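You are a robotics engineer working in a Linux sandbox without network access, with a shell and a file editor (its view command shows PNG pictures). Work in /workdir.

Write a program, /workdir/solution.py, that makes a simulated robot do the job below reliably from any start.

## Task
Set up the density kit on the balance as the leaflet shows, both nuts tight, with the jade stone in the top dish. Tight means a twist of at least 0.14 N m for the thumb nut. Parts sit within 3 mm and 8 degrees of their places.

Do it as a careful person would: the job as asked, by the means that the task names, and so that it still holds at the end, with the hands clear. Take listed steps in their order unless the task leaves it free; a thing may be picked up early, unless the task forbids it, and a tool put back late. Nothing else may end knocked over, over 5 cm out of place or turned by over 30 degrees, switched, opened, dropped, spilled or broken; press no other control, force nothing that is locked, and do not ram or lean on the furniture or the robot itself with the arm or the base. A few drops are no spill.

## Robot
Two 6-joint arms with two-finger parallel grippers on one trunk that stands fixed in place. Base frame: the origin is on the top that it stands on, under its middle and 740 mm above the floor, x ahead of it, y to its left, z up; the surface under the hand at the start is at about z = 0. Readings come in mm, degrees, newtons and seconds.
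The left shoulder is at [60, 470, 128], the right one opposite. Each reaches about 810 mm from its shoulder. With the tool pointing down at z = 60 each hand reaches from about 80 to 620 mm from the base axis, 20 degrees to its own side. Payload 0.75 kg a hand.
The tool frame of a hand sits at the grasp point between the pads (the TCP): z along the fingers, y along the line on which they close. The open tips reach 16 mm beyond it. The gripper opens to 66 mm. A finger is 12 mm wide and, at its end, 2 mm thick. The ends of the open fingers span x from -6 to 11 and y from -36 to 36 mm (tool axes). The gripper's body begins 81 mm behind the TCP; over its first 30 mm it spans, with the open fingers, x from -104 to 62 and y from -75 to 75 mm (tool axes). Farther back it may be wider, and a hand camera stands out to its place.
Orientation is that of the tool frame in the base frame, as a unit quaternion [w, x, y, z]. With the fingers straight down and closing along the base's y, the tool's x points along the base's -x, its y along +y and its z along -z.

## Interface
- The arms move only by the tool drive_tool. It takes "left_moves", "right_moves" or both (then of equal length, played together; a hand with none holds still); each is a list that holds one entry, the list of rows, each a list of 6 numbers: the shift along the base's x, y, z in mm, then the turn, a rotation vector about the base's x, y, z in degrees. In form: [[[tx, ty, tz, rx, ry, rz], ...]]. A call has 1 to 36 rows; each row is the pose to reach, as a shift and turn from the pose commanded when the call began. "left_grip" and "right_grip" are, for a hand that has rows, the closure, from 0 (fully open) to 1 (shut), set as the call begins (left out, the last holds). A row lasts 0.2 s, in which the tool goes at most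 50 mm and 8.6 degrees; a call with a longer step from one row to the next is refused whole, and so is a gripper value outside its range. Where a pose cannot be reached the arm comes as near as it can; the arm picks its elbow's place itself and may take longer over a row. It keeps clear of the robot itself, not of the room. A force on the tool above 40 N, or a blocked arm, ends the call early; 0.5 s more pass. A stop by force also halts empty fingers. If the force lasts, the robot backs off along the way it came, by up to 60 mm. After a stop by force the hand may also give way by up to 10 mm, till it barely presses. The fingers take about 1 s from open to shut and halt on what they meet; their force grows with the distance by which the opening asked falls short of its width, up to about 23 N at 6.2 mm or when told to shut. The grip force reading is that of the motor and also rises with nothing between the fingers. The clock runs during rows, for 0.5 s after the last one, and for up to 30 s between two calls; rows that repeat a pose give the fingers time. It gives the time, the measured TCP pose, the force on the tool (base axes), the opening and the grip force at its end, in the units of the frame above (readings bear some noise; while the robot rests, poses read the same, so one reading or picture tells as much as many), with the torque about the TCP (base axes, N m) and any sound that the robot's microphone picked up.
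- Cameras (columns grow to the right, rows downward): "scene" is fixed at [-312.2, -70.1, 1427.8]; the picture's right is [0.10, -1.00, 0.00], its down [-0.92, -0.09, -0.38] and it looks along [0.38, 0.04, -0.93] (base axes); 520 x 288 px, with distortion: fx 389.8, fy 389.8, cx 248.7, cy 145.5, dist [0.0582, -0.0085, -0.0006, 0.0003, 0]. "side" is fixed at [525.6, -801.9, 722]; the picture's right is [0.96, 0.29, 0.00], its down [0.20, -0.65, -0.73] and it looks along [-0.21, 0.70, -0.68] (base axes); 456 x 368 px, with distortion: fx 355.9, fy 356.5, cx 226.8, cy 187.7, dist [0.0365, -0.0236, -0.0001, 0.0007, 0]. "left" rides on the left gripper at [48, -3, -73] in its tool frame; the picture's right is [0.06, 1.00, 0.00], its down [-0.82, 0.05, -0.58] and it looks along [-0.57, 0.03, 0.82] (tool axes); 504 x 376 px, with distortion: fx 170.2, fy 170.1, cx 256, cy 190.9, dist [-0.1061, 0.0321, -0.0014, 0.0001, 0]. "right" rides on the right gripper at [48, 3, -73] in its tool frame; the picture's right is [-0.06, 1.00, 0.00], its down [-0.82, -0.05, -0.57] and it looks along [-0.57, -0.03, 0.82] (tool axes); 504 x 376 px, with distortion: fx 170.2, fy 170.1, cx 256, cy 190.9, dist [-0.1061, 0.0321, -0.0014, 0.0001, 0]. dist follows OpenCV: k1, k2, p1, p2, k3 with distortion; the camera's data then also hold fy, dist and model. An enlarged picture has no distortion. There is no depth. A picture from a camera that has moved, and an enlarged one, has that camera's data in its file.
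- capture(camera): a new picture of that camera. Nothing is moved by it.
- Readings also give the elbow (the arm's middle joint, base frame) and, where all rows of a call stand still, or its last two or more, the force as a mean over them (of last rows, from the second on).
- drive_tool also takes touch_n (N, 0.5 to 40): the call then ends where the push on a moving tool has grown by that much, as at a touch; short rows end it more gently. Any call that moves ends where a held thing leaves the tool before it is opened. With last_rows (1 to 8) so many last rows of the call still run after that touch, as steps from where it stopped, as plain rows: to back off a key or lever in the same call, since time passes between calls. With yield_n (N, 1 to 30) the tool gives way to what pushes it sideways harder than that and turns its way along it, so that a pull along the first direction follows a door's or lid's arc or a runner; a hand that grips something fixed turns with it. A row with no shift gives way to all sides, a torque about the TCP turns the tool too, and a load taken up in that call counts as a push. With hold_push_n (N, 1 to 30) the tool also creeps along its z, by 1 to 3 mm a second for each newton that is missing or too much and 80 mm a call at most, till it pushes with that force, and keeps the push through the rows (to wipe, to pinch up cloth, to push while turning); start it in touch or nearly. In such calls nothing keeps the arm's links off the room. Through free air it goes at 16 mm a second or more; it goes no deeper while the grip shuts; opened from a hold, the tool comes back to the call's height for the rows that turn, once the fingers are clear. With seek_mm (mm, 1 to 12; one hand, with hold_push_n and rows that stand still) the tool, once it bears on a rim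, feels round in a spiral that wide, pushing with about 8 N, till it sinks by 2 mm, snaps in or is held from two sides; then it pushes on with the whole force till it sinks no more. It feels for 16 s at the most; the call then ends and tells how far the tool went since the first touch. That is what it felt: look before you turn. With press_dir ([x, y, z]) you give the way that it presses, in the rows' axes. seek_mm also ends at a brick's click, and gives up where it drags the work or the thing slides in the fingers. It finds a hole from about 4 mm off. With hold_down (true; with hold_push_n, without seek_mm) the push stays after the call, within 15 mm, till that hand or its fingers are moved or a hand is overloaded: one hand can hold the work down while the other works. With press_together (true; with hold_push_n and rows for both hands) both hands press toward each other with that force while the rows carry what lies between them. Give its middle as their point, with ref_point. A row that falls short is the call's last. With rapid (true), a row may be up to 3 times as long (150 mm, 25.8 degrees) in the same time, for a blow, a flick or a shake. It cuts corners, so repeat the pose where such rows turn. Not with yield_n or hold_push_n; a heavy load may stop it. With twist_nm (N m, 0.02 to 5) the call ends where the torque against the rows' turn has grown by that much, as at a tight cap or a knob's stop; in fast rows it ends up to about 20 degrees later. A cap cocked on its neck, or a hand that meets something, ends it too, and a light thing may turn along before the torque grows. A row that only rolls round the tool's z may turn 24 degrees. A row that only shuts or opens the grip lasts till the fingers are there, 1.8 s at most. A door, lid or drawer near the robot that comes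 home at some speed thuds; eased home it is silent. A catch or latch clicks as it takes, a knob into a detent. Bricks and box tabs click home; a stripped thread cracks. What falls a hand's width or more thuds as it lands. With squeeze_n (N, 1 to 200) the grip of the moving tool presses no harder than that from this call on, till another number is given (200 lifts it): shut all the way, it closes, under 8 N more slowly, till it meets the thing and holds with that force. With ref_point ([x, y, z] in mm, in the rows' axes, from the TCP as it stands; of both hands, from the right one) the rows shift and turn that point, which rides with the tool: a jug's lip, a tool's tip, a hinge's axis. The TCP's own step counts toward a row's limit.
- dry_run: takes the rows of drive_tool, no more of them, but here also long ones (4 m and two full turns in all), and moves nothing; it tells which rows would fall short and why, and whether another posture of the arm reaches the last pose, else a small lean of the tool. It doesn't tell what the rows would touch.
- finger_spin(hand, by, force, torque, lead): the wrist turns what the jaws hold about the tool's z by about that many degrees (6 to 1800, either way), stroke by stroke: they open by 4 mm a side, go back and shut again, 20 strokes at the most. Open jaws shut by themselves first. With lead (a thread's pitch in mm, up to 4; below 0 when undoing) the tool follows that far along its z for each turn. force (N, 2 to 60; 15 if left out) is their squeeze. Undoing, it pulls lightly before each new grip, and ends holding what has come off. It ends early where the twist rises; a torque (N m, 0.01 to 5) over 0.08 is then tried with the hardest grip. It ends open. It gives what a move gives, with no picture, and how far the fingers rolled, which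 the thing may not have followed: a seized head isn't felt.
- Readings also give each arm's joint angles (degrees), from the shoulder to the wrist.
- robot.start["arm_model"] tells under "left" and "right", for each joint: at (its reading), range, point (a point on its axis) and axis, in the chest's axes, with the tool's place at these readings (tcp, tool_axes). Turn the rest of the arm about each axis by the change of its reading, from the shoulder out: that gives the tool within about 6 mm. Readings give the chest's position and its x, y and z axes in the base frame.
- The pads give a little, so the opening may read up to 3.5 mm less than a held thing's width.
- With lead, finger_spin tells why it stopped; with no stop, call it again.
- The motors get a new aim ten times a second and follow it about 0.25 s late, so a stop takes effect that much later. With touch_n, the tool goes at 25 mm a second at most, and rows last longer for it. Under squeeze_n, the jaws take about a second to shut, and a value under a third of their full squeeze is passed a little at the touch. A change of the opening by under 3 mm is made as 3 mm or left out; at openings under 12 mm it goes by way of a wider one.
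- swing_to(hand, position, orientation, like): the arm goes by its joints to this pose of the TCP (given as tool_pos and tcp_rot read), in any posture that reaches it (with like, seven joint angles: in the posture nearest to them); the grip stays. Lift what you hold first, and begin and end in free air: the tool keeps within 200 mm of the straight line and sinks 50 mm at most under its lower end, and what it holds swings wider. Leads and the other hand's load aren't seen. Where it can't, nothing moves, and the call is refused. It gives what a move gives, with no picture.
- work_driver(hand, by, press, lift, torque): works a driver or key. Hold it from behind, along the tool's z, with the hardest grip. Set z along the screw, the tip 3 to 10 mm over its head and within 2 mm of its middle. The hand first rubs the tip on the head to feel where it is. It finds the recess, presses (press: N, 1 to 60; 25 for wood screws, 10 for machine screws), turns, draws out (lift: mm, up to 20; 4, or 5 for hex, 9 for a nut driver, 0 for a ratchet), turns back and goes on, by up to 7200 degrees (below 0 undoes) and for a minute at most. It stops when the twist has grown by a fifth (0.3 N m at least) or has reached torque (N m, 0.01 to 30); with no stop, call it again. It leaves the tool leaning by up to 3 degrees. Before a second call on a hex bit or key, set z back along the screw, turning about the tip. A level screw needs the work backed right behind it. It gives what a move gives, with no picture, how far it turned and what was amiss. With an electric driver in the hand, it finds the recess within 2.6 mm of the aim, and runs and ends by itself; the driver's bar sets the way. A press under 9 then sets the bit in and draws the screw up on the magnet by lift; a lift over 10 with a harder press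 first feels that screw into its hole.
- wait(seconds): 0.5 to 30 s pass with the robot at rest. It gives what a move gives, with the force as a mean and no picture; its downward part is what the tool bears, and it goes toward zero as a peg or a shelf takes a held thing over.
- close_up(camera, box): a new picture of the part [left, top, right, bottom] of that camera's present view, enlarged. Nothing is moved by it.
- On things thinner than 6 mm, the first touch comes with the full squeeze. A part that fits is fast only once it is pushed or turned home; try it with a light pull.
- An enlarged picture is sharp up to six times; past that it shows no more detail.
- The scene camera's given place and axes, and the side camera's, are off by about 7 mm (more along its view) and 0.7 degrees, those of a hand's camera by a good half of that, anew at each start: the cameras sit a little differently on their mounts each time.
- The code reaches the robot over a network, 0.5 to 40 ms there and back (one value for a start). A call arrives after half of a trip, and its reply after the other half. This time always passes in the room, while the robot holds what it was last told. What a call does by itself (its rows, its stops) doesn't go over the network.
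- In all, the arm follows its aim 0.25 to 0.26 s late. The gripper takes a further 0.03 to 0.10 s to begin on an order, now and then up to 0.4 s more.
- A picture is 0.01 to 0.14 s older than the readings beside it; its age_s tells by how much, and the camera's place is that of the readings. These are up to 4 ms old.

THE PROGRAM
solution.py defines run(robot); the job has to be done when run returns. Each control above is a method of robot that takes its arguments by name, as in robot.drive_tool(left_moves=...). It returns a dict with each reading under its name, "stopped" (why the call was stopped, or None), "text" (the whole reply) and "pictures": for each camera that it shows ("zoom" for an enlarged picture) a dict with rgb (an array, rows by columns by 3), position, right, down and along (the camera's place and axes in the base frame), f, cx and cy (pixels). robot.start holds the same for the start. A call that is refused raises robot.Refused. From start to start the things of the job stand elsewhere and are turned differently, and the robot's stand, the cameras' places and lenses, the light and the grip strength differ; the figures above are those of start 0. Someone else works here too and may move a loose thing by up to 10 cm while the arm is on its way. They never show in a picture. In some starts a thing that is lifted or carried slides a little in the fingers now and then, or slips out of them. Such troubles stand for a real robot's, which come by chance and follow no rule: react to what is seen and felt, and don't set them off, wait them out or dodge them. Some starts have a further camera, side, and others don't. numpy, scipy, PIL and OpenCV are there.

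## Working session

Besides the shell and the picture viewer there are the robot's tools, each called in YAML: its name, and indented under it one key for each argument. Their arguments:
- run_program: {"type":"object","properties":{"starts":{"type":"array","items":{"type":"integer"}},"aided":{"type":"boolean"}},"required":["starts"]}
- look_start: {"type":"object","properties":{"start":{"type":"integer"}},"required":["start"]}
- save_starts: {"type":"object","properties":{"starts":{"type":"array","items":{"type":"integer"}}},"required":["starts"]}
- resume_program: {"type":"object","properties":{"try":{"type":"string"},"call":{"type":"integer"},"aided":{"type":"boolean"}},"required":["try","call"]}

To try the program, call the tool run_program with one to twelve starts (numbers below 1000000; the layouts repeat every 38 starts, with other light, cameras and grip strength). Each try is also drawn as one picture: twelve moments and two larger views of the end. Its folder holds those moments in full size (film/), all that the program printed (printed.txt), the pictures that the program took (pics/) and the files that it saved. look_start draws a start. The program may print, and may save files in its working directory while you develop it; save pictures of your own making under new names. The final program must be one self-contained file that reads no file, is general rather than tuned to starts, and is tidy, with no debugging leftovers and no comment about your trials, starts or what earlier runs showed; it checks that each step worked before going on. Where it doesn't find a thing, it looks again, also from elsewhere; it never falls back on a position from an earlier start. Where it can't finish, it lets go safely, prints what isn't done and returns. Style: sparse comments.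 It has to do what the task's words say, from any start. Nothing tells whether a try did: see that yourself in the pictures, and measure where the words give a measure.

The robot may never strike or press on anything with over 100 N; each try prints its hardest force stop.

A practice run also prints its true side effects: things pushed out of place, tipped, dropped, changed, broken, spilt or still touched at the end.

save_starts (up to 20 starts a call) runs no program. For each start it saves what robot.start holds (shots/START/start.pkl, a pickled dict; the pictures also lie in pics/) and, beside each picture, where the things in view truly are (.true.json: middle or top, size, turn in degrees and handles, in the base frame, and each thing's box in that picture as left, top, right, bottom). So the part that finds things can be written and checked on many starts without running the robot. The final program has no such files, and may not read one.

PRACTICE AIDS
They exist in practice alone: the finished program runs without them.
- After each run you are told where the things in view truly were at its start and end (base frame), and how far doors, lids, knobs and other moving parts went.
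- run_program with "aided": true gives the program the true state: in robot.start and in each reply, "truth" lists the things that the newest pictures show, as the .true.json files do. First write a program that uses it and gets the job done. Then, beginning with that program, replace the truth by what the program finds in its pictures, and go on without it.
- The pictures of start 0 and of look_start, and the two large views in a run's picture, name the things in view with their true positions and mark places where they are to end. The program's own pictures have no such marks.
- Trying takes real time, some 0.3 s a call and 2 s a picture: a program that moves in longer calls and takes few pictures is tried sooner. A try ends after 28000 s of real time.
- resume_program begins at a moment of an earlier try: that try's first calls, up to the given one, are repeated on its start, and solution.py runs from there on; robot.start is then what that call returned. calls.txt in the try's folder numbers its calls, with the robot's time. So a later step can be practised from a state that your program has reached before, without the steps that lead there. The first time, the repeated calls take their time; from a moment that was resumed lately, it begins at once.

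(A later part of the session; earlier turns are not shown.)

```bash
cd /workdir && cat src/f_plan.py
```

```text
# ---------------------------------------------------------------- choosing postures, grips and ways
FOREARM = Shape()
FOREARM.rod(38, -30, 320)
NEVER = 1e3


def opening(width):
    return min(66.0, width + 18)


def strain(arm, q):
    """How awkward the posture is."""
    if q is None or q[2] < 28 or not 14 < q[4] < 121 or abs(q[3]) > 115 or abs(q[5]) > 165 or q[2] > 168:
        return NEVER
    swing = max(300 * np.sin(np.radians(q[1] + a)) * np.sin(np.radians(q[0])) + extra for a, extra in ((0, -10), (11.2, 0)))
    if arm.side == 'left' and swing > 65 or abs(q[0]) > 125:
        return NEVER
    return (max(0, 62 - q[2]) / 22) ** 2 + (max(0, 35 - q[4], q[4] - 105) / 14) ** 2 + (q[3] / 80) ** 2 + (q[5] / 170) ** 4


class Planner:
    def __init__(self, arms, things):
        self.arms, self.things = arms, things

    def other(self, arm):
        return self.arms[arm is self.arms[0]]

    def obstacles(self, arm, skip=(), partner=False):
        out = [(s, np.eye(4)) for s in ROOM]
        out += [(t.shape, t.pose) for t in self.things if t.found and t not in skip and t is not arm.held]
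        if partner:
            other = self.other(arm)
            out += other.gripper() + [(FOREARM, chain(other.base, other.q)[2])]
        return out

    @staticmethod
    def room(parts, obstacles, limit):
        for a, A in parts:
            for b, B in obstacles:
                limit = gap(a, A, b, B, limit)
                if limit <= 0:
                    return limit
        return limit

    def crowding(self, arm, T, width, rise, obstacles):
        """How tight it is for the gripper at the pose T and on the way straight up from it."""
        body, fingers = 20.0, 6.0
        for height in np.linspace(0, rise, int(rise / 30) + 2):
            parts = arm.gripper(raised(T, height), width)
            body = self.room(parts[:1], obstacles, body)
            fingers = self.room([(s, raised(S, 5 * (height == 0))) for s, S in parts[1:]], obstacles, fingers)
            if body < 5 or fingers < 2:
                return NEVER
        if self.room([(FOREARM, chain(arm.base, arm.joints(T))[2])], obstacles, 20) < 20:
            return NEVER
        return ((20 - body) / 9) ** 2 + ((6 - fingers) / 2.5) ** 2

    @staticmethod
    def effort(arm, T, rise):
        low = strain(arm, ik(arm.base, T))
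        return NEVER if low == NEVER else 0.6 * low + 0.4 * strain(arm, ik(arm.base, raised(T, rise)))

    def best_pose(self, arm, poses, G, width, rise, obstacles, limit=50.0):
        """Of the poses of a thing, the cost and index of the best one for the grip G."""
        best = limit, None
        for cost, k in sorted((self.effort(arm, X @ G, rise), k) for k, X in enumerate(poses)):
            if cost >= best[0]:
                break
            cost += self.crowding(arm, poses[k] @ G, width, rise, obstacles)
            if cost < best[0] and not arm.meets_itself(poses[k] @ G):
                best = cost, k
        return best

    def holds(self, thing, poses, grips, rise, spare):
        """For each arm and grip that will do at one of the poses: the cost and the index of that pose."""
        out = {}
        for arm in self.arms:
            obstacles = self.obstacles(arm, [thing])
            for i, (G, width, _) in enumerate(grips):
                cost, k = self.best_pose(arm, poses, G, min(66, width + spare), rise, obstacles, 15.0)
                if k is not None:
                    out[arm, i] = cost, k
        return out

    def strokes(self, thing, poses, grips, rise, spare):
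        """As holds, for poses in a ring round a thread: the start of the longest clockwise stroke."""
        out = {}
        for arm in self.arms:
            obstacles = self.obstacles(arm, [thing])
            for i, (G, width, _) in enumerate(grips):
                joints = [ik(arm.base, X @ G) for X in poses]
                good = [self.effort(arm, X @ G, 14) < 3 and self.crowding(arm, X @ G, width + spare, 14, obstacles) < 4
                        for X in poses]
                for k, X in enumerate(poses):
                    n = 0
                    while n < 22 and good[k - n] and good[k - n - 1] and norm(joints[k - n] - joints[k - n - 1]) < 45:
                        n += 1
                    cost = 24 / max(n, 1) + self.effort(arm, X @ G, rise) / 2 if n > 1 else NEVER
                    if cost < out.get((arm, i), (20,))[0]:
                        out[arm, i] = cost, k
        return out

    def arc(self, arm, thing, X, G, width):
        """How far the tool, at G on the thing's pose X, can turn clockwise about the thing's axis."""
        obstacles, q = self.obstacles(arm, [thing]), ik(arm.base, X @ G)
        for a in range(5, 330, 5):
            T = X @ rz(-a) @ G
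            q = ik(arm.base, T, q)
            if strain(arm, q) > 3.5 or self.crowding(arm, T, width, 0, obstacles) > 5:
                break
        return a - 5

    def spots(self, thing, arms, count=10):
        """Free places on the table, those first that the arms reach with ease."""
        P = thing.shape.skin()[0] @ thing.pose[:3, :3].T
        pad = Shape()
        pad.rod(np.hypot(P[:, 0], P[:, 1]).max() + 25, 1, 60)
        obstacles = self.obstacles(arms[0], [thing])[1:]
        grid = [(x, y) for x in range(90, 541, 30) for y in range(-420, 421, 30)]
        out = []
        for x, y in sorted(grid, key=lambda p: sum((norm(p - arm.base[:2]) - 380) ** 2 for arm in arms)):
            if all(np.hypot(x - a, y - b) > 50 for a, b in out) and self.room([(pad, shift(x, y))], obstacles, 5) > 4:
                out.append((x, y))
                if len(out) == count:
                    break
        return out

    def stopover(self, thing, rest, grips, first, second):
        """Where to put the thing down so that a hold of first brings it and one of second takes it on.

        Both map (arm, grip index) to a cost; rest is the thing's pose on the table, but for its place."""
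        best = NEVER, None, None
        yaws = [rz(a) @ rest for a in range(0, 360, 30)]
        for a, b in ((a, b) for a in self.arms for b in self.arms):
            ends = [sorted((c, i) for (arm, i), c in end.items() if arm is mine)[:4] for end, mine in ((first, a), (second, b))]
            if not all(ends) or ends[0][0][0] + ends[1][0][0] >= best[0]:
                continue
            obstacles = self.obstacles(a, [thing])
            for x, y in self.spots(thing, (a, b)):
                for Y in yaws if thing.kind.period else yaws[:1]:
                    poses = [shift(x, y) @ Y @ S for S in thing.turns()]
                    total, legs = 0, []
                    for end, arm, later in ((ends[0], a, ends[1][0][0]), (ends[1], b, 0)):
                        leg = best[0] - total - later, None, None
                        for cost, i in end:
                            if cost < leg[0]:
                                G, width, _ = grips[i]
                                more, k = self.best_pose(arm, poses, G, opening(width), 45, obstacles, min(leg[0] - cost, 15))
                                leg = leg if k is None else (cost + more, i, k)
                        if leg[1] is None:
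                            break
                        total += leg[0]
                        legs.append(leg)
                    else:
                        best = total + 0.1, (a, legs[0][1]), poses[legs[0][2]]
        return best

    def meeting(self, giver, G1, G2, thing):
        """The cost and pose of the thing in the air at which the giver, holding it by G1, offers it for the grip G2."""
        taker = self.other(giver)
        for back in (0, 25):
            if self.room(giver.gripper(G1, 28), taker.gripper(G2 @ shift(z=-back), 28), 10) < 10:
                return NEVER, None
        down, across = unit(G1[:3, 2] + G2[:3, 2]), unit(G2[:3, 2] - G1[:3, 2]) * giver.sign
        level = inv(pose((G1[:3, 3] + G2[:3, 3]) / 2, np.c_[np.cross(across, -down), across, -down]))
        poses = [shift(x, y, z) @ rz(yaw) @ ry(pitch) @ rx(roll) @ level for x in (220, 320, 400) for y in (-80, 80)
                 for z in (150, 260) for yaw in (-25, 0, 25) for pitch in (-25, 0) for roll in (-15, 15)]
        obstacles = self.obstacles(giver, [thing])
        costs = [strain(giver, ik(giver.base, X @ G1)) + strain(taker, ik(taker.base, X @ G2)) for X in poses]
        for k in np.argsort(costs)[:40]:
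            X = poses[k]
            parts = giver.gripper(X @ G1) + taker.gripper(X @ G2) + [(thing.shape, X)]
            if costs[k] < 20 and self.room(parts, obstacles, 40) >= 40:
                return costs[k], X
        return NEVER, None

    def view(self, arm, point, distance, taken=(), floor=0):
        """A pose from which the hand's camera sees the point, unlike the poses taken."""
        obstacles, options = self.obstacles(arm), []
        for azimuth in range(0, 360, 20):
            for tilt in (-10, 5, 20, 35, 50):
                R = rz(azimuth) @ ry(180 - tilt)
                T = pose(point) @ R @ ry(-12) @ shift(z=-distance) @ ry(12) @ shift(-48, 0, 73)
                alike = sum(max(0, 1 - norm(diff(T, S)[3:]) / 90) for S in taken)
                options.append((strain(arm, ik(arm.base, T)) + 6 * alike + (tilt / 70) ** 2, T))
        for cost, T in sorted(options, key=lambda o: o[0]):
            if cost < NEVER and T[2, 3] > floor and self.room(arm.gripper(T, 66), obstacles, 35) >= 35:
                return T
        return None

    def way(self, arm, T):
        """Joint angles along a clear way to the pose T, and the pace at which to go."""
        start, goal = arm.q, ik(arm.base, T)
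        if goal is None:
            raise Trouble('the %s arm does not reach that far' % arm.side)
        obstacles = self.obstacles(arm, partner=True)
        ends = [(fk(arm.base, q)[:3, 3], self.free(arm, q, obstacles, 30)) for q in (start, goal)]

        def clear(q):
            if q is None or strain(arm, q) == NEVER and min(norm(q - start), norm(q - goal)) > 25:
                return False
            p = fk(arm.base, q)[:3, 3]
            need = min([30 - slack] + [room - 3 + 0.15 * max(norm(p - at) - 9 * slack, 0) for at, room in ends])
            return self.free(arm, q, obstacles, max(need, 0.1)) >= need

        def passable(*corners):
            path = self.sample(arm, corners)
            return all(clear(q) for q in path[1::3] + path[2::3] + path[::3])

        z = [p[2] for p, _ in ends]
        overs = [self.above(arm, start, top - z[0]) + self.above(arm, goal, top - z[1])
                 for top in max(z) + np.array([0, 40, 90, 150])]
        for slack in (0, 7, 13):
            for vias in [[]] + overs:
                if passable(start, *vias, goal):
                    return self.sample(arm, [start, *vias, goal]), 1 - slack / 25
        for slack in (7, 13):
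            corners = self.explore(start, goal, passable, 70 * slack)
            if corners:
                return self.sample(arm, corners), 0.7 - slack / 50
        raise Trouble('the %s arm finds no clear way' % arm.side)

    @staticmethod
    def explore(start, goal, passable, rounds):
        """Grow trees of postures from both ends until they meet, then cut the corners that can be cut."""
        chance, trees = np.random.default_rng(rounds), ([[start]], [[goal]])
        low, high = np.minimum(start, goal) - (25, 35, 20, 40, 30, 40), np.maximum(start, goal) + (25, 15, 30, 40, 30, 40)
        for k in range(rounds):
            target = chance.uniform(low, high) if k % 4 < 2 else trees[k % 2][-1][-1] + chance.normal(0, 10, 6)
            for tree, steps in ((trees[k % 2], 1), (trees[1 - k % 2], 20)):
                branch = min(tree, key=lambda b: norm(b[-1] - target))
                for _ in range(steps):
                    q = branch[-1] + (target - branch[-1]) * min(1, 14 / max(norm(target - branch[-1]), 1e-6))
                    if norm(target - branch[-1]) < 1e-3 or not passable(branch[-1], q):
                        break
                    branch = branch + [q]
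                    tree.append(branch)
                if steps == 1:
                    first, target = branch, branch[-1]
            if norm(branch[-1] - target) < 1e-3:
                corners = (first + branch[-2::-1])[::1 - 2 * (k % 2)]
                for _ in range(40):
                    i, j = sorted(chance.integers(0, len(corners), 2))
                    if j > i + 1 and passable(corners[i], corners[j]):
                        del corners[i + 1:j]
                return corners
        return None

    @staticmethod
    def levelled(arm, q):
        """The posture near q in which the held thing leans by 6 degrees at most."""
        X = fk(arm.base, q) @ arm.held.local
        righting = unit(np.cross(X[:3, 2], UP)) * max(angle(X[:3, 2], UP) - 6, 0)
        level = ik(arm.base, moved(X, np.r_[0, 0, 0, righting]) @ inv(arm.held.local), q)
        return level if level is not None and norm(level - q) < 70 else None

    def free(self, arm, q, obstacles, limit):
        F = chain(arm.base, q)
        parts = arm.gripper(F[6]) + [(FOREARM, F[2])]
        if arm.held:
            parts.append((arm.held.shape, F[6] @ arm.held.local))
        return self.room(parts, obstacles, limit)

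    def sample(self, arm, corners):
        path = []
        for a, b in zip(corners, corners[1:]):
            n = int(max(norm(diff(fk(arm.base, a), fk(arm.base, b))[:3]) / 18, np.abs(b - a).max() / 4)) + 1
            path += list(np.linspace(a, b, n + 1)[1:])
        return [self.levelled(arm, q) for q in path] if arm.held and arm.held.name == 'beaker' else path

    @staticmethod
    def above(arm, q, height):
        """A list of one posture that much higher, or of none."""
        T = fk(arm.base, q)
        inward = unit(np.r_[arm.base[:2] - T[:2, 3], 0])
        for pull in (0, 20, 45, 75, 110, 150, -40, -90):
            up = ik(arm.base, pose(pull * inward) @ raised(T, height))
            if strain(arm, up) < NEVER:
                return [up]
        return []
```

```bash
cd /workdir && cat src/g_eyes.py src/e_arm.py
```

```text
# ---------------------------------------------------------------- seeing
GOOD_FIT = 0.4
FLAT = spread(0, 0, 0.3, 0.15, 0.15, 0)
TABLE, FAR_SIDE = ((-20, -540), (620, 540)), ((380, -260), (720, 260))
TIERS = (('balance',), ('leaflet', 'holder'), ('frame', 'bridge', 'bar', 'beaker'),
         ('post', 'collar', 'dish', 'jade', 'weight', 'nut'))


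def colour_doubt(name, light, red, blue):
    """How much the colour, given as logarithms against what is round the thing, speaks against its name."""
    if name in ('bar', 'collar'):
        return 0.25 * (light > -0.2)
    if name in ('jade', 'bridge'):
        return 0.45 * (red > -0.25)
    if name in ('nut', 'post', 'frame'):
        return 0.2 * (max(abs(red), abs(blue)) > 0.22 or light < -0.4)
    if name in ('weight', 'dish'):
        return 0.2 * (red < -0.25 or blue > -0.35 and light < 0.1)
    return 0


def corners(T, xs, ys, zs):
    return apply(T, [(x, y, z) for x in xs for y in ys for z in zs])


def bounds(thing, margin=0.0):
    low, high = thing.shape.skin()[1:]
    return corners(thing.pose, *zip(low - margin, high + margin))


class Eyes:
    def __init__(self, robot, belief, arms, things):
        self.robot, self.belief, self.arms, self.things = robot, belief, arms, things
        self.hands = [arm.hand for arm in arms]
        self.wide = Picture(robot.start['pictures']['scene'])
        self.camera, self.side = Node(belief, None, self.wide.given, spread(7, 7, 14, 0.7, 0.7, 0.7)), 'scene'
        self.duds = []

    def picture(self, owner, points=None):
        """A picture from the camera of an arm or of the scene, enlarged round the points if they are given."""
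        wide, box = owner.wide, None
        if points is not None:
            size = np.array([wide.w, wide.h], float)
            u = np.clip(wide.project(apply(inv(owner.camera.pose), points)), 0, size)
            share = max(((u.max(0) - u.min(0) + 8) / size).max(), 1 / 6)
            corner = np.clip((u.max(0) + u.min(0) - share * size) / 2, 0, (1 - share) * size)
            box = np.r_[corner, corner + share * size].tolist() if share < 0.8 else None
        reply = self.robot.close_up(camera=owner.side, box=box) if box else self.robot.capture(camera=owner.side)
        if owner in self.arms:
            owner.take(reply)
        return Picture(reply['pictures']['zoom' if box else owner.side])

    def mosaic(self, owner, area):
        """Enlarged pictures of an area of the table, joined into one with about a pixel to the millimetre."""
        size = np.array([owner.wide.w, owner.wide.h], float)
        P = apply(inv(owner.camera.pose), corners(np.eye(4), *zip(*area), (0, 60)))
        u = np.clip(owner.wide.project(P), 0.06 * size * (owner in self.arms), size - 0.06 * size * (owner in self.arms))
        tile = size / np.clip(np.linalg.norm(P, axis=1).mean() / owner.wide.f[0], 2, 6)
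        low = np.minimum(u.min(0), size - tile)
        high = np.maximum(u.max(0) - tile, low)
        xs, ys = (np.linspace(a, b, int(np.ceil((b - a) / (0.88 * t))) + 1) for a, b, t in zip(low, high, tile))
        boxes = [np.r_[x, y, (x, y) + tile].tolist() for x in xs for y in ys]
        return Picture(stitch([self.robot.close_up(camera=owner.side, box=box)['pictures']['zoom'] for box in boxes]))

    def screens(self, owner, skip=()):
        """What may stand in the camera's way. A held thing may seem to dip into what it bears on."""
        give = 2.5 * any(t.parent in self.hands for t in skip)
        out = [(t.shape, raised(t.pose, -give)) for t in self.things if t.found and t not in skip]
        for arm in self.arms:
            out += arm.gripper()[arm is owner:]
        return out

    def measure(self, node, group, pic, owner, screens, wider=0):
        cov = 2 * self.belief.doubt(node, owner.camera) + spread(0.3, 0.3, 0.3, 0.2, 0.2, 0.2) + wider
        found = fit([(pic, owner.camera.pose, screens)], group, node.pose, cov)
        if found:
            found.pull = (found.H + np.linalg.inv(cov)) @ untwist(inv(node.pose) @ found.T)
        return found

    def accept(self, node, found, owner):
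        """Take in a fit, trusting it no further than the shapes are right."""
        to_eye = inv(node.pose) @ owner.camera.pose[:, 3]
        model = spread(0.05, 0.05, 0.05, 0.06, 0.06, 0.06)
        model[:3, :3] += 0.003 ** 2 * np.outer(to_eye[:3], to_eye[:3])
        cap = np.linalg.inv(np.eye(6) + found.H @ model)
        self.belief.learn(self.belief.between(node, owner.camera), cap @ found.H, cap @ found.pull)

    def catch_up(self, thing, pic, owner, wider):
        """Follow the thing, with all that rides on it, if it fits clearly better elsewhere within the range wider."""
        members = [thing] + [t for t in self.things if t.found and t.rides_on(thing)]
        group, screens = [(t.shape, t.on(thing)) for t in members], self.screens(owner, members)
        near, far = (self.measure(thing, group, pic, owner, screens, w) for w in (0, wider))
        if far and far.count > 25 and far.score > max(GOOD_FIT, near.score + 0.04 if near and near.odd < 25 else 0):
            thing.loosen(wider)
            far.H = far.H / 2
            far.pull = far.pull / 2
            self.accept(thing, far, owner)

    def match(self, thing, pic, owner, wider=None):
        """Fit the thing in the picture: True, False, or None where too little of it shows."""
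        if wider is not None:
            self.catch_up(thing, pic, owner, wider)
        found = self.measure(thing, [(thing.shape, np.eye(4))], pic, owner, self.screens(owner, [thing]))
        if found is None or found.count < 14:
            return None
        if found.score < GOOD_FIT or found.odd > 25:
            return False
        self.accept(thing, found, owner)
        C = inv(owner.camera.pose)
        still = [(t.shape, C @ t.pose) for t in self.things if t.found and t is not thing and t.parent not in self.hands]
        pic.claim(outline(pic, thing.shape, C @ found.T, still))
        return True

    def calibrate(self, arm):
        """Find the camera's place on the hand from the fingers in its picture."""
        found = self.measure(arm.hand, [(fingertips_shape(arm.width), np.eye(4))], self.picture(arm), arm, [])
        if found and found.score > 0.5:
            self.accept(arm.hand, found, arm)
            return True
        return False

    def search(self, owner, area):
        """Look over an area of the table for all that is not found yet, the large things first."""
        pic, B = self.mosaic(owner, area), inv(owner.camera.pose)
        for tier in TIERS:
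            names = [name for name in tier if any(t.name == name and not t.found for t in self.things)]
            screens = self.screens(owner) + [(ROOM[3], np.eye(4))]
            screens += [(FOREARM, chain(arm.base, arm.q)[2]) for arm in self.arms if arm is not owner]
            filled = pic.cover([(s, B @ T) for s, T in screens])
            free = 1 - cv2.dilate(filled, np.ones((5, 5), np.uint8))
            finds = [f for name in names for f in self.spot(name, pic, owner, area, screens, free)]
            for f in sorted(finds, key=lambda f: -f.worth):
                thing = next((t for t in self.things if t.name == f.name and not t.found), None)
                others = [(t.shape, t.pose) for t in self.things if t.found] + [(s, np.eye(4)) for s in ROOM[2:]]
                if thing and f.worth > 0.47:
                    flat = raised(f.flat, 1)
                    if all(gap(thing.shape, flat, s, T, 1) > -3 and norm((T - flat)[:3, 3]) > 15 for s, T in others):
                        self.adopt(thing, f, owner)

    def spot(self, name, pic, owner, area, screens, free):
        """Fits of one kind of thing standing on the table, each with its worth."""
        K, C = KINDS[name], owner.camera.pose
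        doubt = np.sqrt(np.diag(self.belief.doubt(owner.camera)))
        depth, lean = np.clip(2 * doubt[:3].max(), 4, 12), np.clip(doubt[3:].max(), 0.8, 4)
        area, yaws = (FAR_SIDE, (-120, -60)) if name == 'leaflet' else (area, (0, K.period))
        for rest in K.rests:
            poses, step, turn_step = scan(pic, C, K.shape, rest, yaws, area, free, 5 if K.period else 8)
            cov = spread(step / 2 + 3, step / 2 + 3, depth, lean, lean, turn_step / 1.5 if K.period else 0.01)
            for T in poses:
                f = fit([(pic, C, screens)], [(K.shape, np.eye(4))], T, about(T, pose(T[:3, 3]), cov), 2)
                if f and f.count > 11:
                    upright = f.T @ inv(rest)
                    f.name, f.flat = name, shift(*upright[:2, 3]) @ rz(yaw_of(upright)) @ rest
                    f.worth = self.worth(f, pic, C, free)
                    yield f

    def worth(self, f, pic, C, free):
        """A fit's score, less where it is much hidden, has the wrong colour or has led astray before."""
        shape, T = KINDS[f.name].shape, inv(C) @ f.T
        shown = f.count / max(len(outline(pic, shape, T).w), 1)
        worth = f.score - 0.004 * f.odd - max(0, 0.6 - shown) - 0.1 * (not pic.inside(pic.project(T[:3, 3])))
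        worth -= 0.1 * sum(name == f.name and norm(p - f.flat[:3, 3]) < 15 for name, p in self.duds)
        body, k = pic.cover([(shape, T)]), int(6 * pic.f[0] / norm(T[:3, 3]))
        near, far = (cv2.dilate(body, np.ones((n * k + 1,) * 2, np.uint8)) for n in (2, 4))
        masks = [m * free > 0 for m in (cv2.erode(body, np.ones((3, 3), np.uint8)), far - near)]
        if min(m.sum() for m in masks) < 4:
            return worth - 0.15
        r, g, b = np.subtract(*[np.median(np.log(pic.rgb[m] + 8.0), axis=0) for m in masks])
        return worth - colour_doubt(f.name, (r + g + b) / 3, r - g, b - g)

    def adopt(self, thing, f, owner):
        cov = spread(60, 60, 0, 0, 0, 20 if thing.kind.period else 0.1) + FLAT * (30 if thing.name == 'post' else 1)
        thing.put(None, f.flat, about(f.flat, pose(f.flat[:3, 3]), cov))
        thing.located, f.pull = True, f.H @ untwist(inv(f.flat) @ f.T)
        self.accept(thing, f, owner)


# ---------------------------------------------------------------- driving the soft arms
class Trouble(Exception):
    pass


def gravity(base, q):
    """The torques (N m) that the arm's own weight puts on its joints."""
    F = chain(base, q)
    torque = np.zeros(6)
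    for k, centre, mass in ((1, (30, 0, 210), 0.8), (2, (0, 0, 105), 0.32), (3, (0, 0, -50), 0.41),
                            (4, (0, 0, 45), 0.12), (5, (-12, 0, 100), 0.75)):
        for j in range(1, k + 1):
            (x, y, _), axis = apply(F[k], centre) - F[j][:3, 3], F[j][:3, (2, 1, 1, 2, 1, 2)[j]]
            torque[j] += 0.00981 * mass * (x * axis[1] - y * axis[0])
    return torque


class Lag:
    """How far each joint's aim has to lead it, learnt from every free move.

    Each joint has a constant, a sag, friction, friction under load and a passing drift. The last six numbers tell how
    far the pose that the robot holds as commanded lies off the one reckoned here."""
    DRIFT = np.array([0.09, 0.1, 0.13, 0.1, 0.12, 0.1])
    OFFSET = np.arange(30, 36)

    def __init__(self, base, q):
        self.base = base
        self.x = np.r_[0.05, 0, 0.17, 0, 0, 0, -0.186, 0.64, 0.072, 0, -0.05, -0.06, 0.125, 0.08, 0,
                       0, -0.4, 0.1, 0, 0, -0.05, -0.55, 0.18, 0, 0, 0, 0, 0.11, 0, 0, np.zeros(6)]
        sags = 0, 0.025, 0.025, 0.15, 0.2, 0
        self.P = spread(*np.ravel([(0.05, s, 0.08, s / 2, d) for s, d in zip(sags, self.DRIFT)]), *np.zeros(6))
        self.restart(q, 2)

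    def terms(self, q, way):
        H, K = np.zeros((6, 36)), np.linalg.pinv(jacobian(self.base, q), 1e-3)
        for j, load in enumerate(gravity(self.base, q)):
            H[j, 5 * j:5 * j + 5] = 1, load, way[j], way[j] * abs(load), 1
        H[:, 30:] = -np.c_[K[:, :3], K[:, 3:] @ fk(self.base, q)[:3, :3]]
        return H

    def lead(self, q, way):
        return self.terms(q, way) @ self.x

    def fade(self, index, keep, sigma):
        self.x[index] *= keep
        self.P[index] *= keep
        self.P[:, index] *= keep
        self.P[index, index] += np.square(sigma)

    def learn(self, q, way, seen):
        miss = jacobian(self.base, q) @ (seen - self.lead(q, way))
        if norm(miss[:3]) > 7 or norm(miss[3:]) > 2.5:
            self.fade(self.OFFSET, 1, np.repeat([norm(miss[:3]), norm(miss[3:])], 3) / 2)
        self.fade(np.arange(4, 30, 5), 0.7, 0.71 * self.DRIFT)
        self.fade(np.arange(0, 30, 5), 0.99, 0.012)
        for h, lag in zip(self.terms(q, way)[way != 0], seen[way != 0]):
            doubt = h @ self.P @ h + 0.11 ** 2
            doubt = max(doubt, (lag - h @ self.x) ** 2 / 9)
            gain = self.P @ h / doubt
            self.x += gain * (lag - h @ self.x)
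            self.P -= np.outer(gain, h @ self.P)

    def restart(self, q, doubt=1):
        """At the start and after a stop, the robot takes the measured pose and half of the sag as commanded."""
        self.fade(self.OFFSET, 0, doubt * np.array([1.5, 1.5, 2, 0.3, 0.3, 0.3]))
        sag = jacobian(self.base, q) @ self.lead(q, np.zeros(6))
        self.x[self.OFFSET] = np.r_[sag[:3], sag[3:] @ fk(self.base, q)[:3, :3]] / 2


class Arm:
    def __init__(self, robot, belief, side):
        self.robot, self.side, self.sign = robot, side, 1 if side == 'left' else -1
        self.base = np.array([60, 470 * self.sign, 128.0])
        self.reply, self.width = robot.start, robot.start[side + '_grip_width']
        self.aim = self.read_pose(robot.start)
        self.hand = Hand(belief, self.base, ik(self.base, self.aim))
        self.lag, self.known = Lag(self.base, self.hand.q), False
        self.held, self.held_width, self.unseen = None, 52.0, 0
        self.wide = Picture(robot.start['pictures'][side])
        self.camera = Node(belief, self.hand, inv(self.aim) @ self.wide.given, spread(3, 3, 6, 0.4, 0.4, 0.4))

    def read_pose(self, reply):
        return from_quat(reply[self.side + '_tool_pos'], reply[self.side + '_tcp_rot'])

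    @property
    def q(self):
        """The joints' true angles, as far as they are known."""
        return self.hand.q + self.hand.error

    def take(self, reply):
        if self.side + '_tool_pos' not in reply:
            return
        self.reply, self.width = reply, reply[self.side + '_grip_width']
        coarse = np.array(reply[self.side + '_joint angles'])[[0, 1, 3, 4, 5, 6]]
        coarse[[0, 3, 5]] *= -self.sign
        q = ik(self.base, self.read_pose(reply), coarse)
        self.hand.read(coarse if q is None else q)

    @property
    def gripping(self):
        return self.width > 0.6 * self.held_width

    @property
    def twist(self):
        """The torque (N m) with which the held thing resists a clockwise turn about the vertical."""
        z = self.hand.pose[:3, 2]
        return float(z @ self.reply[self.side + '_torque'] / z[2])

    def joints(self, T):
        return ik(self.base, T, self.q)

    def aim_for(self, q, way):
        read = q - self.hand.error
        read = read + self.lag.lead(read, way)
        read[2] = max(read[2], 17)
        return fk(self.base, np.clip(read, Q_LOW, Q_HIGH))

    def send(self, aims, **options):
        """Play the commanded poses, in as few calls as the tool allows; gives the reason for a stop."""
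        aims = list(aims)
        for _ in range(40):
            rows, last = [], np.zeros(6)
            while aims and len(rows) < 36 and norm(last[3:]) < 140:
                row = diff(aims[0], self.aim)
                share = max(norm(row[:3] - last[:3]) / 48, norm(row[3:] - last[3:]) / 8.3)
                if share > 1:
                    row = last + (row - last) / np.ceil(share)
                else:
                    aims.pop(0)
                rows.append(row)
                last = row
            reply = self.robot.drive_tool(**{self.side + '_moves': [np.round(rows, 4).tolist()]}, **options)
            self.aim = moved(self.aim, last)
            self.take(reply)
            if reply['stopped']:
                self.aim = self.read_pose(reply)
                self.lag.restart(self.hand.q)
                return reply['stopped']
            if 'out of reach' in reply['text']:
                self.lag.fade(Lag.OFFSET, 1, (5, 5, 5, 1, 1, 1))
            if not aims:
                break
        return None

    def meets_itself(self, T):
        """Whether the robot would hold the tool back from the pose T near the arm's own foot."""
        out = (T[:3, 3] - self.base) * (1, 1, 0)
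        if norm(out) > 235 or T[2, 3] > 125:
            return False
        high, low = (ik(self.base, pose(-5 * unit(out)) @ raised(T, height)) for height in (120, -2))
        if high is None or low is None:
            return True
        path = [*np.linspace(self.q, high, 7)[1:], (high + low) / 2, low]
        rows = [diff(self.aim_for(q, np.zeros(6)), self.aim).tolist() for q in path]
        short = re.search(r'fall short: rows? ([\d, ]+)', self.robot.dry_run(**{self.side + '_moves': [rows]})['text'])
        return bool(short) and str(len(rows)) in re.findall(r'\d+', short[1])

    def follow(self, path, pace=1.0, free=True, rest=2, **options):
        """Run through the true joint angles of the path, leading each joint by its lag."""
        path = np.array([self.q] + list(path))
        poses = [fk(self.base, q) for q in path]
        steps = [diff(b, a) for a, b in zip(poses, poses[1:])]
        length = np.r_[0, np.cumsum([max(norm(d[:3]) / 36, norm(d[3:]) / 7.2, np.abs(dq).max() / 7.2, 1e-6) / pace
                                     for d, dq in zip(steps, np.diff(path, axis=0))])]
        n = max(1, int(np.ceil(length[-1] + min(length[-1], 2.5) - 0.3)))
        speed = np.minimum(np.minimum(np.arange(n) + 1.0, 0.7 * (n - np.arange(n))), 3)
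        at = np.r_[0, np.cumsum(speed)] / speed.sum() * length[-1]
        points = np.array([np.interp(at, length, column) for column in path.T]).T
        idle = np.ptp(path, axis=0) < 0.04
        aims, way = [], np.zeros(6)
        for before, q in zip(points, points[1:]):
            way = np.where(idle, 0, np.where(np.abs(q - before) > 0.002, np.sign(q - before), way))
            if not aims:
                aims.append(self.aim_for(before, 0.6 * way))
            aims.append(self.aim_for(q, way))
        return self.arrive(aims + aims[-1:] * rest, way * (np.abs(path[-1] - path[0]) > 0.3) * free, **options)

    def arrive(self, aims, way, **options):
        stopped = self.send(aims, **options)
        q = self.hand.q
        if way.any() and not stopped:
            self.lag.learn(q, way, ik(self.base, self.aim, q) - q)
        return stopped

    def hop(self, T, rise, free=True):
        """Up and down again onto the pose T, so that each joint comes in from the same side every time."""
        high, low = self.line(raised(T, rise))[-1], self.line(T)[-1]
        way = np.where(low - high < -0.05, -1.0, 1.0)
        back = high - way * np.maximum(np.array([0.3, 0, 0, 0.5, 0.3, 0.5]) - np.abs(low - high), 0)
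        down = [self.aim_for(high + share * (low - high), way) for share in (0, 0, 0.35, 0.65, 0.87, 1, 1)]
        return self.arrive([self.aim_for(back, -way)] * 3 + down, way * free)

    def line(self, T, start=None):
        """Joint angles along the straight way of the tool to the pose T."""
        start = self.hand.pose if start is None else start
        d = diff(T, start)
        n = int(max(norm(d[:3]) / 12, norm(d[3:]) / 5)) + 1
        path = [self.joints(moved(start, d * (i + 1) / n)) for i in range(n)]
        if any(q is None for q in path):
            raise Trouble('the %s arm does not reach that far' % self.side)
        return path

    def relax(self):
        """Take the push off whatever the tool bears on."""
        self.send([self.aim_for(self.q, np.zeros(6))] * 2)

    def grip(self, width, **options):
        self.send([self.aim], **{self.side + '_grip': float(np.clip(1 - width / 66, 0, 1))}, **options)

    def gripper(self, T=None, width=None):
        T, half = self.hand.pose if T is None else T, (self.width if width is None else width) / 2
        return [(BODY, T)] + [(FINGERS[k], T @ shift(y=k * half)) for k in (-1, 1)]
```

```bash
cd /workdir && cat src/c_models.py src/d_belief.py
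```

```text
# ---------------------------------------------------------------- the kit (origins at the feet)
def turned(*profile, clear=False, **more):
    s = Shape(clear)
    s.lathe(profile, **more)
    return s


def rectangle(x, y, z, a, b=None):
    return [(x + i * a, y + j * (b or a), z) for i, j in ((-1, -1), (1, -1), (1, 1), (-1, 1))]


def balance_shape():
    """The origin lies under the pin and the display faces -y."""
    s = Shape()
    knee, low = np.array([-74, 41.5]), np.array([-112, 19.6])
    s.hull([(x, y, z) for x in (-100, 100) for y, z in ((72, 3.8), (72, 41.5), knee, low, (-112, 3.8))])
    for y in (-58, 58):
        s.loop(rectangle(0, y, 41.5, 20.5, 4.6))
    s.lathe([(9, 41.5), (9, 52), (8, 53), (0, 53)])
    s.hull([p for a, z in ((6, 53), (6, 62.8), (4.8, 64)) for p in rectangle(0, 0, z, a)])
    d = unit(low - knee)
    s.loop([(x, *(knee + t * d)) for x, t in ((-90, 3.7), (90, 3.7), (90, 38.5), (-90, 38.5))], (0, d[1], -d[0]))
    return s


def frame_shape():
    s = Shape()
    for k in (-1, 1):
        s.box((k * 10.9, k * 92), (-8.8, 8.8), (0, 12), keep=lambda a, b: max(abs(a[0]), abs(b[0])) > 20)
        s.lathe([(5, 12), (5, 128.6), (4.6, 129), (2.4, 129), (2.4, 150.3), (1.7, 151), (0, 151)], shift(k * 50))
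        s.lathe([(3.5, 12), (3.5, 22), (2.5, 23), (0, 23)], shift(k * 79.7))
        for z, n in ((0, (0, -1)), (12, (0, 1))):
            s.circle(rz(90 - 90 * k), 14, z, (1, 0), n, arc=(39, 141))
    s.rod(14, 0, 12)
    s.loop(rectangle(0, 0, 12, 6.2))
    return s


def bridge_shape():
    s = Shape()
    s.box((-20, 20), (-54.3, 54.3), (34.2, 39), keep=lambda a, b: a[1] != b[1])
    for k in (-1, 1):
        s.box((-20, 20), (k * 54.3, k * 62), (0, 39), keep=lambda a, b: max(abs(a[1]), abs(b[1])) > 60 or min(a[2], b[2]) < 1)
        s.lathe([(8.8, 39), (8.8, 55), (0, 55)], shift(0, k * 43.1))
        s.loop(rectangle(0, k * 43.1, 55, 4.2))
    s.lathe([(31, 34.2), (31, 45), (28, 45), (27, 44), (27, 39)], skip=(4,))
    return s


def post_shape():
    s = Shape()
    s.box((-4, 4), (-4, 4), (0, 78), keep=lambda a, b: not (a[1] == b[1] == 4 and a[2] == b[2] == 78))
    s.box((-4, 4), (4, 21.1), (70, 78), keep=lambda a, b: a[1] != b[1])
    s.lathe([(5.6, 70), (5.6, 78), (3.3, 78), (3.3, 70)], shift(0, 25), skip=(3,))
    return s


def bar_shape():
    s = Shape()
    s.box((-64, 64), (-16, 16), (0, 10))
    for x, r in ((-50, 2.9), (0, 11.6), (50, 2.9)):
        s.circle(shift(x), r, 10)
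    return s


def hanger_shape():
    s = turned((15, 102), (15, 111.5), (14.5, 112), (4, 112), (4, 118), (3, 119), (0, 119))
    s.lathe([(11, 95.2), (11, 102)], skip=(1,))
    s.lathe([(9.08, -0.2), (9.08, 6.3), (7.5, 6.3), (7.5, 2)], skip=(3,))
    s.lathe([(1.5, 2), (1.5, 94), (0, 94)], skip=(0, 1))
    return s


def thermometer_shape():
    s = turned((0, 0), (0.85, 0.17), (1.57, 0.65), (2.05, 1.37), (2.22, 2.22), (2.22, 68), (4.93, 68), (4.93, 83),
               (3.95, 84), (0, 84), skip=(5,), smooth=(1, 2, 3, 4))
    s.circle(np.eye(4), 2.22, 10.4, (1, 0), w=0.7)
    return s


def holder_shape():
    s = Shape()
    s.box((-85, 85), (-30, 30), (0, 19.6))
    s.box((-30, 85), (18.5, 30), (19.6, 120.5))
    s.box((-30, 85), (-26, 30), (120.5, 128))
    s.loop(rectangle(-64.2, -10, 19.6, 4.4))
    for x, r in ((52, 11.6), (-5, 3.3)):
        s.circle(shift(x, -6), r, 128, w=0.5)
    return s


def leaflet_shape():
    """The origin lies under the middle of the lower edge and the sheet leans back along +y."""
    s = Shape()
    s.hull([(x, y, z) for x in (-210, 210) for y, z in ((0, 0), (170, 265), (193, 0))], w=0)
    sheet = shift(z=1) @ rx(57.2)
    for x, y, a, b in ((0, 157, 210, 157), (160.2, 44.5, 36.2, 33)):
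        s.loop(apply(sheet, rectangle(x, y, 0, a, b)), sheet[:3, 2])
    rules = [((x, 7, 0), (x, 266, 0)) for x in np.linspace(-120.3, 120.3, 4)]
    for ends in rules + [((-200, y, 0), (200, y, 0)) for y in (93, 180)]:
        s.line(*apply(sheet, ends), sheet[:3, 2], w=0.5)
    return s


def gripper_shapes():
    body = Shape()
    for xs, y, zs in (((-27, 27), 75, (-115, -81)), ((-35, 32), 32, (-215, -115)), ((-106, -30), 24, (-135, -80)),
                      ((27, 66), 17, (-102, -62))):
        body.box(xs, (-y, y), zs, w=0)
    cuts = ((-1.5, 9.5, 2, 16.1), (-7, 12.5, 10, 0), (-22, 24, 40, -48), (-22, 24, 42, -81))
    fingers = {k: Shape() for k in (-1, 1)}
    for k, finger in fingers.items():
        finger.hull([(x, k * y, z) for x0, x1, thick, z in cuts for x in (x0, x1) for y in (0, thick)], w=0)
    return body, fingers


def fingertips_shape(width):
    """The fingers' edges that the hand's camera sees, in the tool's frame."""
    s = Shape(clear=True)
    a, b = np.array([9.015, 0.132, 16.127]), np.array([-0.974, -0.142, 15.322])
    da, db = np.array([0.181, 0.496, -1]), np.array([-0.367, 0.103, -1])
    for k in (-1, 1):
        for ends in ((a + 0.06 * (b - a), b + 0.06 * (a - b)), (a + da / 2, a + 30 * da), (b + db / 2, b + 45 * db)):
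            s.line(*((np.array(ends) + (0, width / 2, 0)) * (1, k, 1)), (1, 0, -1), (-1, 0, 1))
    s.rod(1, -1, 0)
    return s


def room_shapes():
    """The table, the left wall, the wall ahead, the camera mast and the arms' feet."""
    table, mast, feet = Shape(), Shape(), Shape()
    table.box((-300, 900), (-800, 800), (-50, 0), w=0)
    walls = Shape()
    walls.box((-300, 900), (600, 700), (0, 900), w=0)
    walls.box((730, 900), (-800, 600), (0, 900), w=0)
    mast.rod(50, 0, 60)
    mast.rod(32, 60, 800)
    for y in (-470, 470):
        feet.rod(108, 0, 25, shift(60, y))
        feet.rod(72, 25, 170, shift(60, y))
    return table, walls, mast, feet


def grasp(point, floor, azimuth, tilt):
    """The tool's pose with the point between its pads and its tips at the height floor or above.

    The tool points toward the azimuth as it tilts, with its camera on the low side."""
    t = np.radians(abs(tilt))
    depth = np.clip((point[2] - floor - 5.5 * np.sin(t)) / np.cos(t), 2.6, 12)
    height = max(point[2], floor + 5.5 * np.sin(t) + depth * np.cos(t))
    return shift(point[0], point[1], height) @ rz(azimuth) @ ry(180 - tilt) @ shift(-4, 0, depth - 16)


TILTS = (-35, -20, -10, 0, 10, 20, 30, 40, 50)


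def round_grips(width, height, floor, best=15, tilts=TILTS):
    return [(grasp((0, 0, height), floor, 0, t), width, ((t - best) / 35) ** 2) for t in tilts]


def frame_grips():
    return [(grasp((50, 0, 116), 0, a + skew, t), 10, ((t - 10) / 35) ** 2 + abs(skew) / 20)
            for a in (-90, 90) for skew in (-25, 0, 25) for t in TILTS[:-1]]


def bridge_grips():
    return [(grasp((0, -43, 37), 26, a, t), 40, ((t - 15) / 35) ** 2 + (a < 0)) for a in (90, -90) for t in TILTS]


def bar_grips():
    return [(grasp((x, 0, 5), 1.5, 0, t), 32, ((t - 15) / 35) ** 2 + abs(x + 20) / 40)
            for x in (-20, 0) for t in TILTS]


def post_grips():
    """By the head, to stand the post up."""
    return [(grasp((0, 0, 68), 0, a, t), 8, ((t - 20) / 35) ** 2 + 2 * (a < 0)) for a in (90, -90) for t in TILTS]


def lying_post_grips():
    """Across the shaft, to take it from the table. Those that cost 3 or more only serve to get it out of a corner."""
    places = [(shift(z=z) @ rz(side) @ ry(90), cost) for side in (0, 90, 180, 270)
              for z, cost in ((24, 0), (44, 1), (11, 3), (61, 3))]
    places += [(shift(0, 17, 74) @ rz(side) @ ry(90) @ rz(90), 3) for side in (0, 180)]
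    return [(T @ rz(flip) @ ry(-t) @ shift(-4, 0, -13.4 - abs(t) / 30), 8, cost + abs(t) / 25)
            for T, cost in places for flip in (0, 180) for t in (-25, 0, 15, 30)]


def kind(shape, period, grips=(), rests=(np.eye(4),)):
    """A period of 0 marks a round thing, else it is the turn after which the thing looks the same."""
    return SimpleNamespace(shape=shape, period=period, grips=list(grips), rests=list(rests))


POST_RESTS = [shift(0, 39, 4) @ rx(90)] + [shift(12 * k, 39, 4) @ rx(88.8) @ rz(90 * k) for k in (-1, 1)]
POST_RESTS.append(shift(0, 39, 3.7) @ rx(69.2) @ rz(180))


KINDS = {
    'balance': kind(balance_shape(), 360),
    'holder': kind(holder_shape(), 360),
    'leaflet': kind(leaflet_shape(), 360),
    'collar': kind(turned((20, 0), (20, 9), (9.6, 9), (9.6, 0)), 0,
                   round_grips(40, 4.5, 1.5)),
    'frame': kind(frame_shape(), 180, frame_grips()),
    'weight': kind(turned((12, 0), (12, 12), (5, 12), (4, 11), (4, 0), skip=(4,)), 0,
                   round_grips(24, 6.5, 2)),
    'bridge': kind(bridge_shape(), 180, bridge_grips()),
    'beaker': kind(turned((26, 0), (26, 70), (24, 70), clear=True), 0, round_grips(52, 55, 0, 15, TILTS + (-5, 5, 15))),
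    'post': kind(post_shape(), 360, post_grips(), POST_RESTS),
    'thermometer': kind(thermometer_shape(), 0, round_grips(10, 77, 70.5, 25)),
    'bar': kind(bar_shape(), 180, bar_grips()),
    'nut': kind(turned((7, 0), (7, 4), (11, 4), (11, 12.4), (10.4, 13), (2.85, 13), (2.85, 0), skip=(6,)), 0,
                round_grips(22, 8.5, 2.5, 0, (-10, 0, 6, 12, 18, 24, 30, 37))),
    'hanger': kind(hanger_shape(), 0, round_grips(30, 107.5, 103.5, 25, TILTS + (58,))),
    'dish': kind(turned((9.8, 0), (9.8, 7), (15.8, 8), (17, 9.2), (17, 16.4), (16.4, 17), (15.5, 17), (14, 15.5),
                        (14, 12), skip=(8,)), 0, round_grips(34, 13, 6, 25, TILTS + (58,))),
    'jade': kind(turned((10.5, 0), (10.5, 6), (9.2, 10), (6, 12.9), (0, 14), smooth=(1, 2, 3)), 0,
                 round_grips(21, 6, 3, 10)),
}
BODY, FINGERS = gripper_shapes()
ROOM = room_shapes()


# ---------------------------------------------------------------- what is known: one Kalman filter over a tree of poses
class Belief:
    def __init__(self):
        self.P, self.nodes = np.zeros((0, 0)), []

    def claim(self, cov):
        n = len(self.P)
        self.P = np.pad(self.P, (0, 6))
        self.P[n:, n:] = cov
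        return slice(n, n + 6)

    def between(self, node, base):
        """How the state's errors twist the node, in its own frame, against the base."""
        return adjoint(inv(node.pose)) @ (node.rates() - (base.rates() if base else 0))

    def doubt(self, node, base=None):
        J = self.between(node, base)
        return J @ self.P @ J.T

    def learn(self, J, H, pull):
        """Take in a measurement of J times the error, with the information H and the information vector pull."""
        PJ = self.P @ J.T
        K = PJ @ np.linalg.inv(np.eye(len(H)) + H @ J @ PJ)
        self.P -= K @ H @ PJ.T
        self.P = (self.P + self.P.T) / 2
        step = K @ pull
        for node in self.nodes:
            node.nudge(step)

    def pin(self, node, base, wanted, sigma):
        """Take in that the node stands at the pose wanted on the base."""
        H = np.linalg.inv(spread(*sigma))
        self.learn(self.between(node, base), H, H @ untwist(inv(node.on(base)) @ wanted))

    def rewrite(self, slot, J):
        A = np.eye(len(self.P))
        A[slot] = J
        self.P = A @ self.P @ A.T

    def blur(self, slot, cov, keep=1.0):
        self.P[slot] *= keep
        self.P[:, slot] *= keep
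        self.P[slot, slot] += cov


def about(T, pivot, cov):
    """The covariance of twists in the frame pivot, as twists in the frame T."""
    A = adjoint(inv(T) @ pivot)
    return A @ cov @ A.T


class Node:
    def __init__(self, belief, parent, local, cov):
        self.belief, self.parent, self.local, self.slot = belief, parent, local, belief.claim(cov)
        belief.nodes.append(self)

    @property
    def pose(self):
        return self.parent.pose @ self.local if self.parent else self.local

    def on(self, base):
        return inv(base.pose) @ self.pose if base else self.pose

    def rates(self):
        J = self.parent.rates() if self.parent else np.zeros((6, len(self.belief.P)))
        J[:, self.slot] += adjoint(self.pose)
        return J

    def nudge(self, step):
        self.local = self.local @ twist(step[self.slot])

    def hang_on(self, parent):
        self.belief.rewrite(self.slot, self.belief.between(self, parent))
        self.parent, self.local = parent, self.on(parent)

    def put(self, parent, local, cov):
        self.parent, self.local = parent, local
        self.belief.blur(self.slot, cov, 0.0)

    def loosen(self, cov):
        self.belief.blur(self.slot, cov)


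class Thing(Node):
    def __init__(self, belief, name):
        super().__init__(belief, None, np.eye(4), np.eye(6))
        self.name, self.kind = name, KINDS[name]
        self.shape, self.located, self.turned, self.firm = self.kind.shape, False, 0.0, 0

    @property
    def tight(self):
        """Whether a nut has borne the full twist twice."""
        return self.firm > 1

    @property
    def found(self):
        return self.located and (not isinstance(self.parent, Thing) or self.parent.found)

    @property
    def root(self):
        return self.parent.root if isinstance(self.parent, Thing) else self

    def turns(self):
        """The turns that leave it looking the same."""
        return [rz(a) for a in range(0, 360, self.kind.period or 15)]

    def relabel(self, S):
        J = np.zeros((6, len(self.belief.P)))
        J[:, self.slot] = adjoint(inv(S))
        self.belief.rewrite(self.slot, J)
        self.local = self.local @ S

    def rides_on(self, node):
        return self.parent is node or isinstance(self.parent, Thing) and self.parent.rides_on(node)


class Hand:
    """The tool's true pose: the joints as read, with fixed offsets and some play that changes with the posture."""
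    PLAY = spread(0.06, 0.12, 0.15, 0.15, 0.2, 0.12)

    def __init__(self, belief, base, q):
        self.belief, self.base, self.q = belief, base, q
        J = jacobian(base, q)[:3]
        self.slot = belief.claim(np.linalg.inv(np.eye(6) / 1.9 ** 2 + J.T @ J / 12 ** 2))
        self.play_slot = belief.claim(self.PLAY)
        self.offset, self.play = np.zeros(6), np.zeros(6)
        self.nudge(np.zeros(len(belief.P)))
        belief.nodes.append(self)

    @property
    def error(self):
        return self.offset + self.play

    def rates(self):
        J = np.zeros((6, len(self.belief.P)))
        J[:, self.slot] = J[:, self.play_slot] = adjoint(pose(self.pose[:3, 3])) @ jacobian(self.base, self.q + self.error)
        return J

    def nudge(self, step):
        self.offset, self.play = self.offset + step[self.slot], self.play + step[self.play_slot]
        self.pose = fk(self.base, self.q + self.error)

    def read(self, q):
        keep = np.exp(-(norm(q - self.q) + 0.15) / 45)
        self.belief.blur(self.play_slot, (1 - keep * keep) * self.PLAY, keep)
        self.q, self.play = q, keep * self.play
        self.pose = fk(self.base, q + self.error)
```

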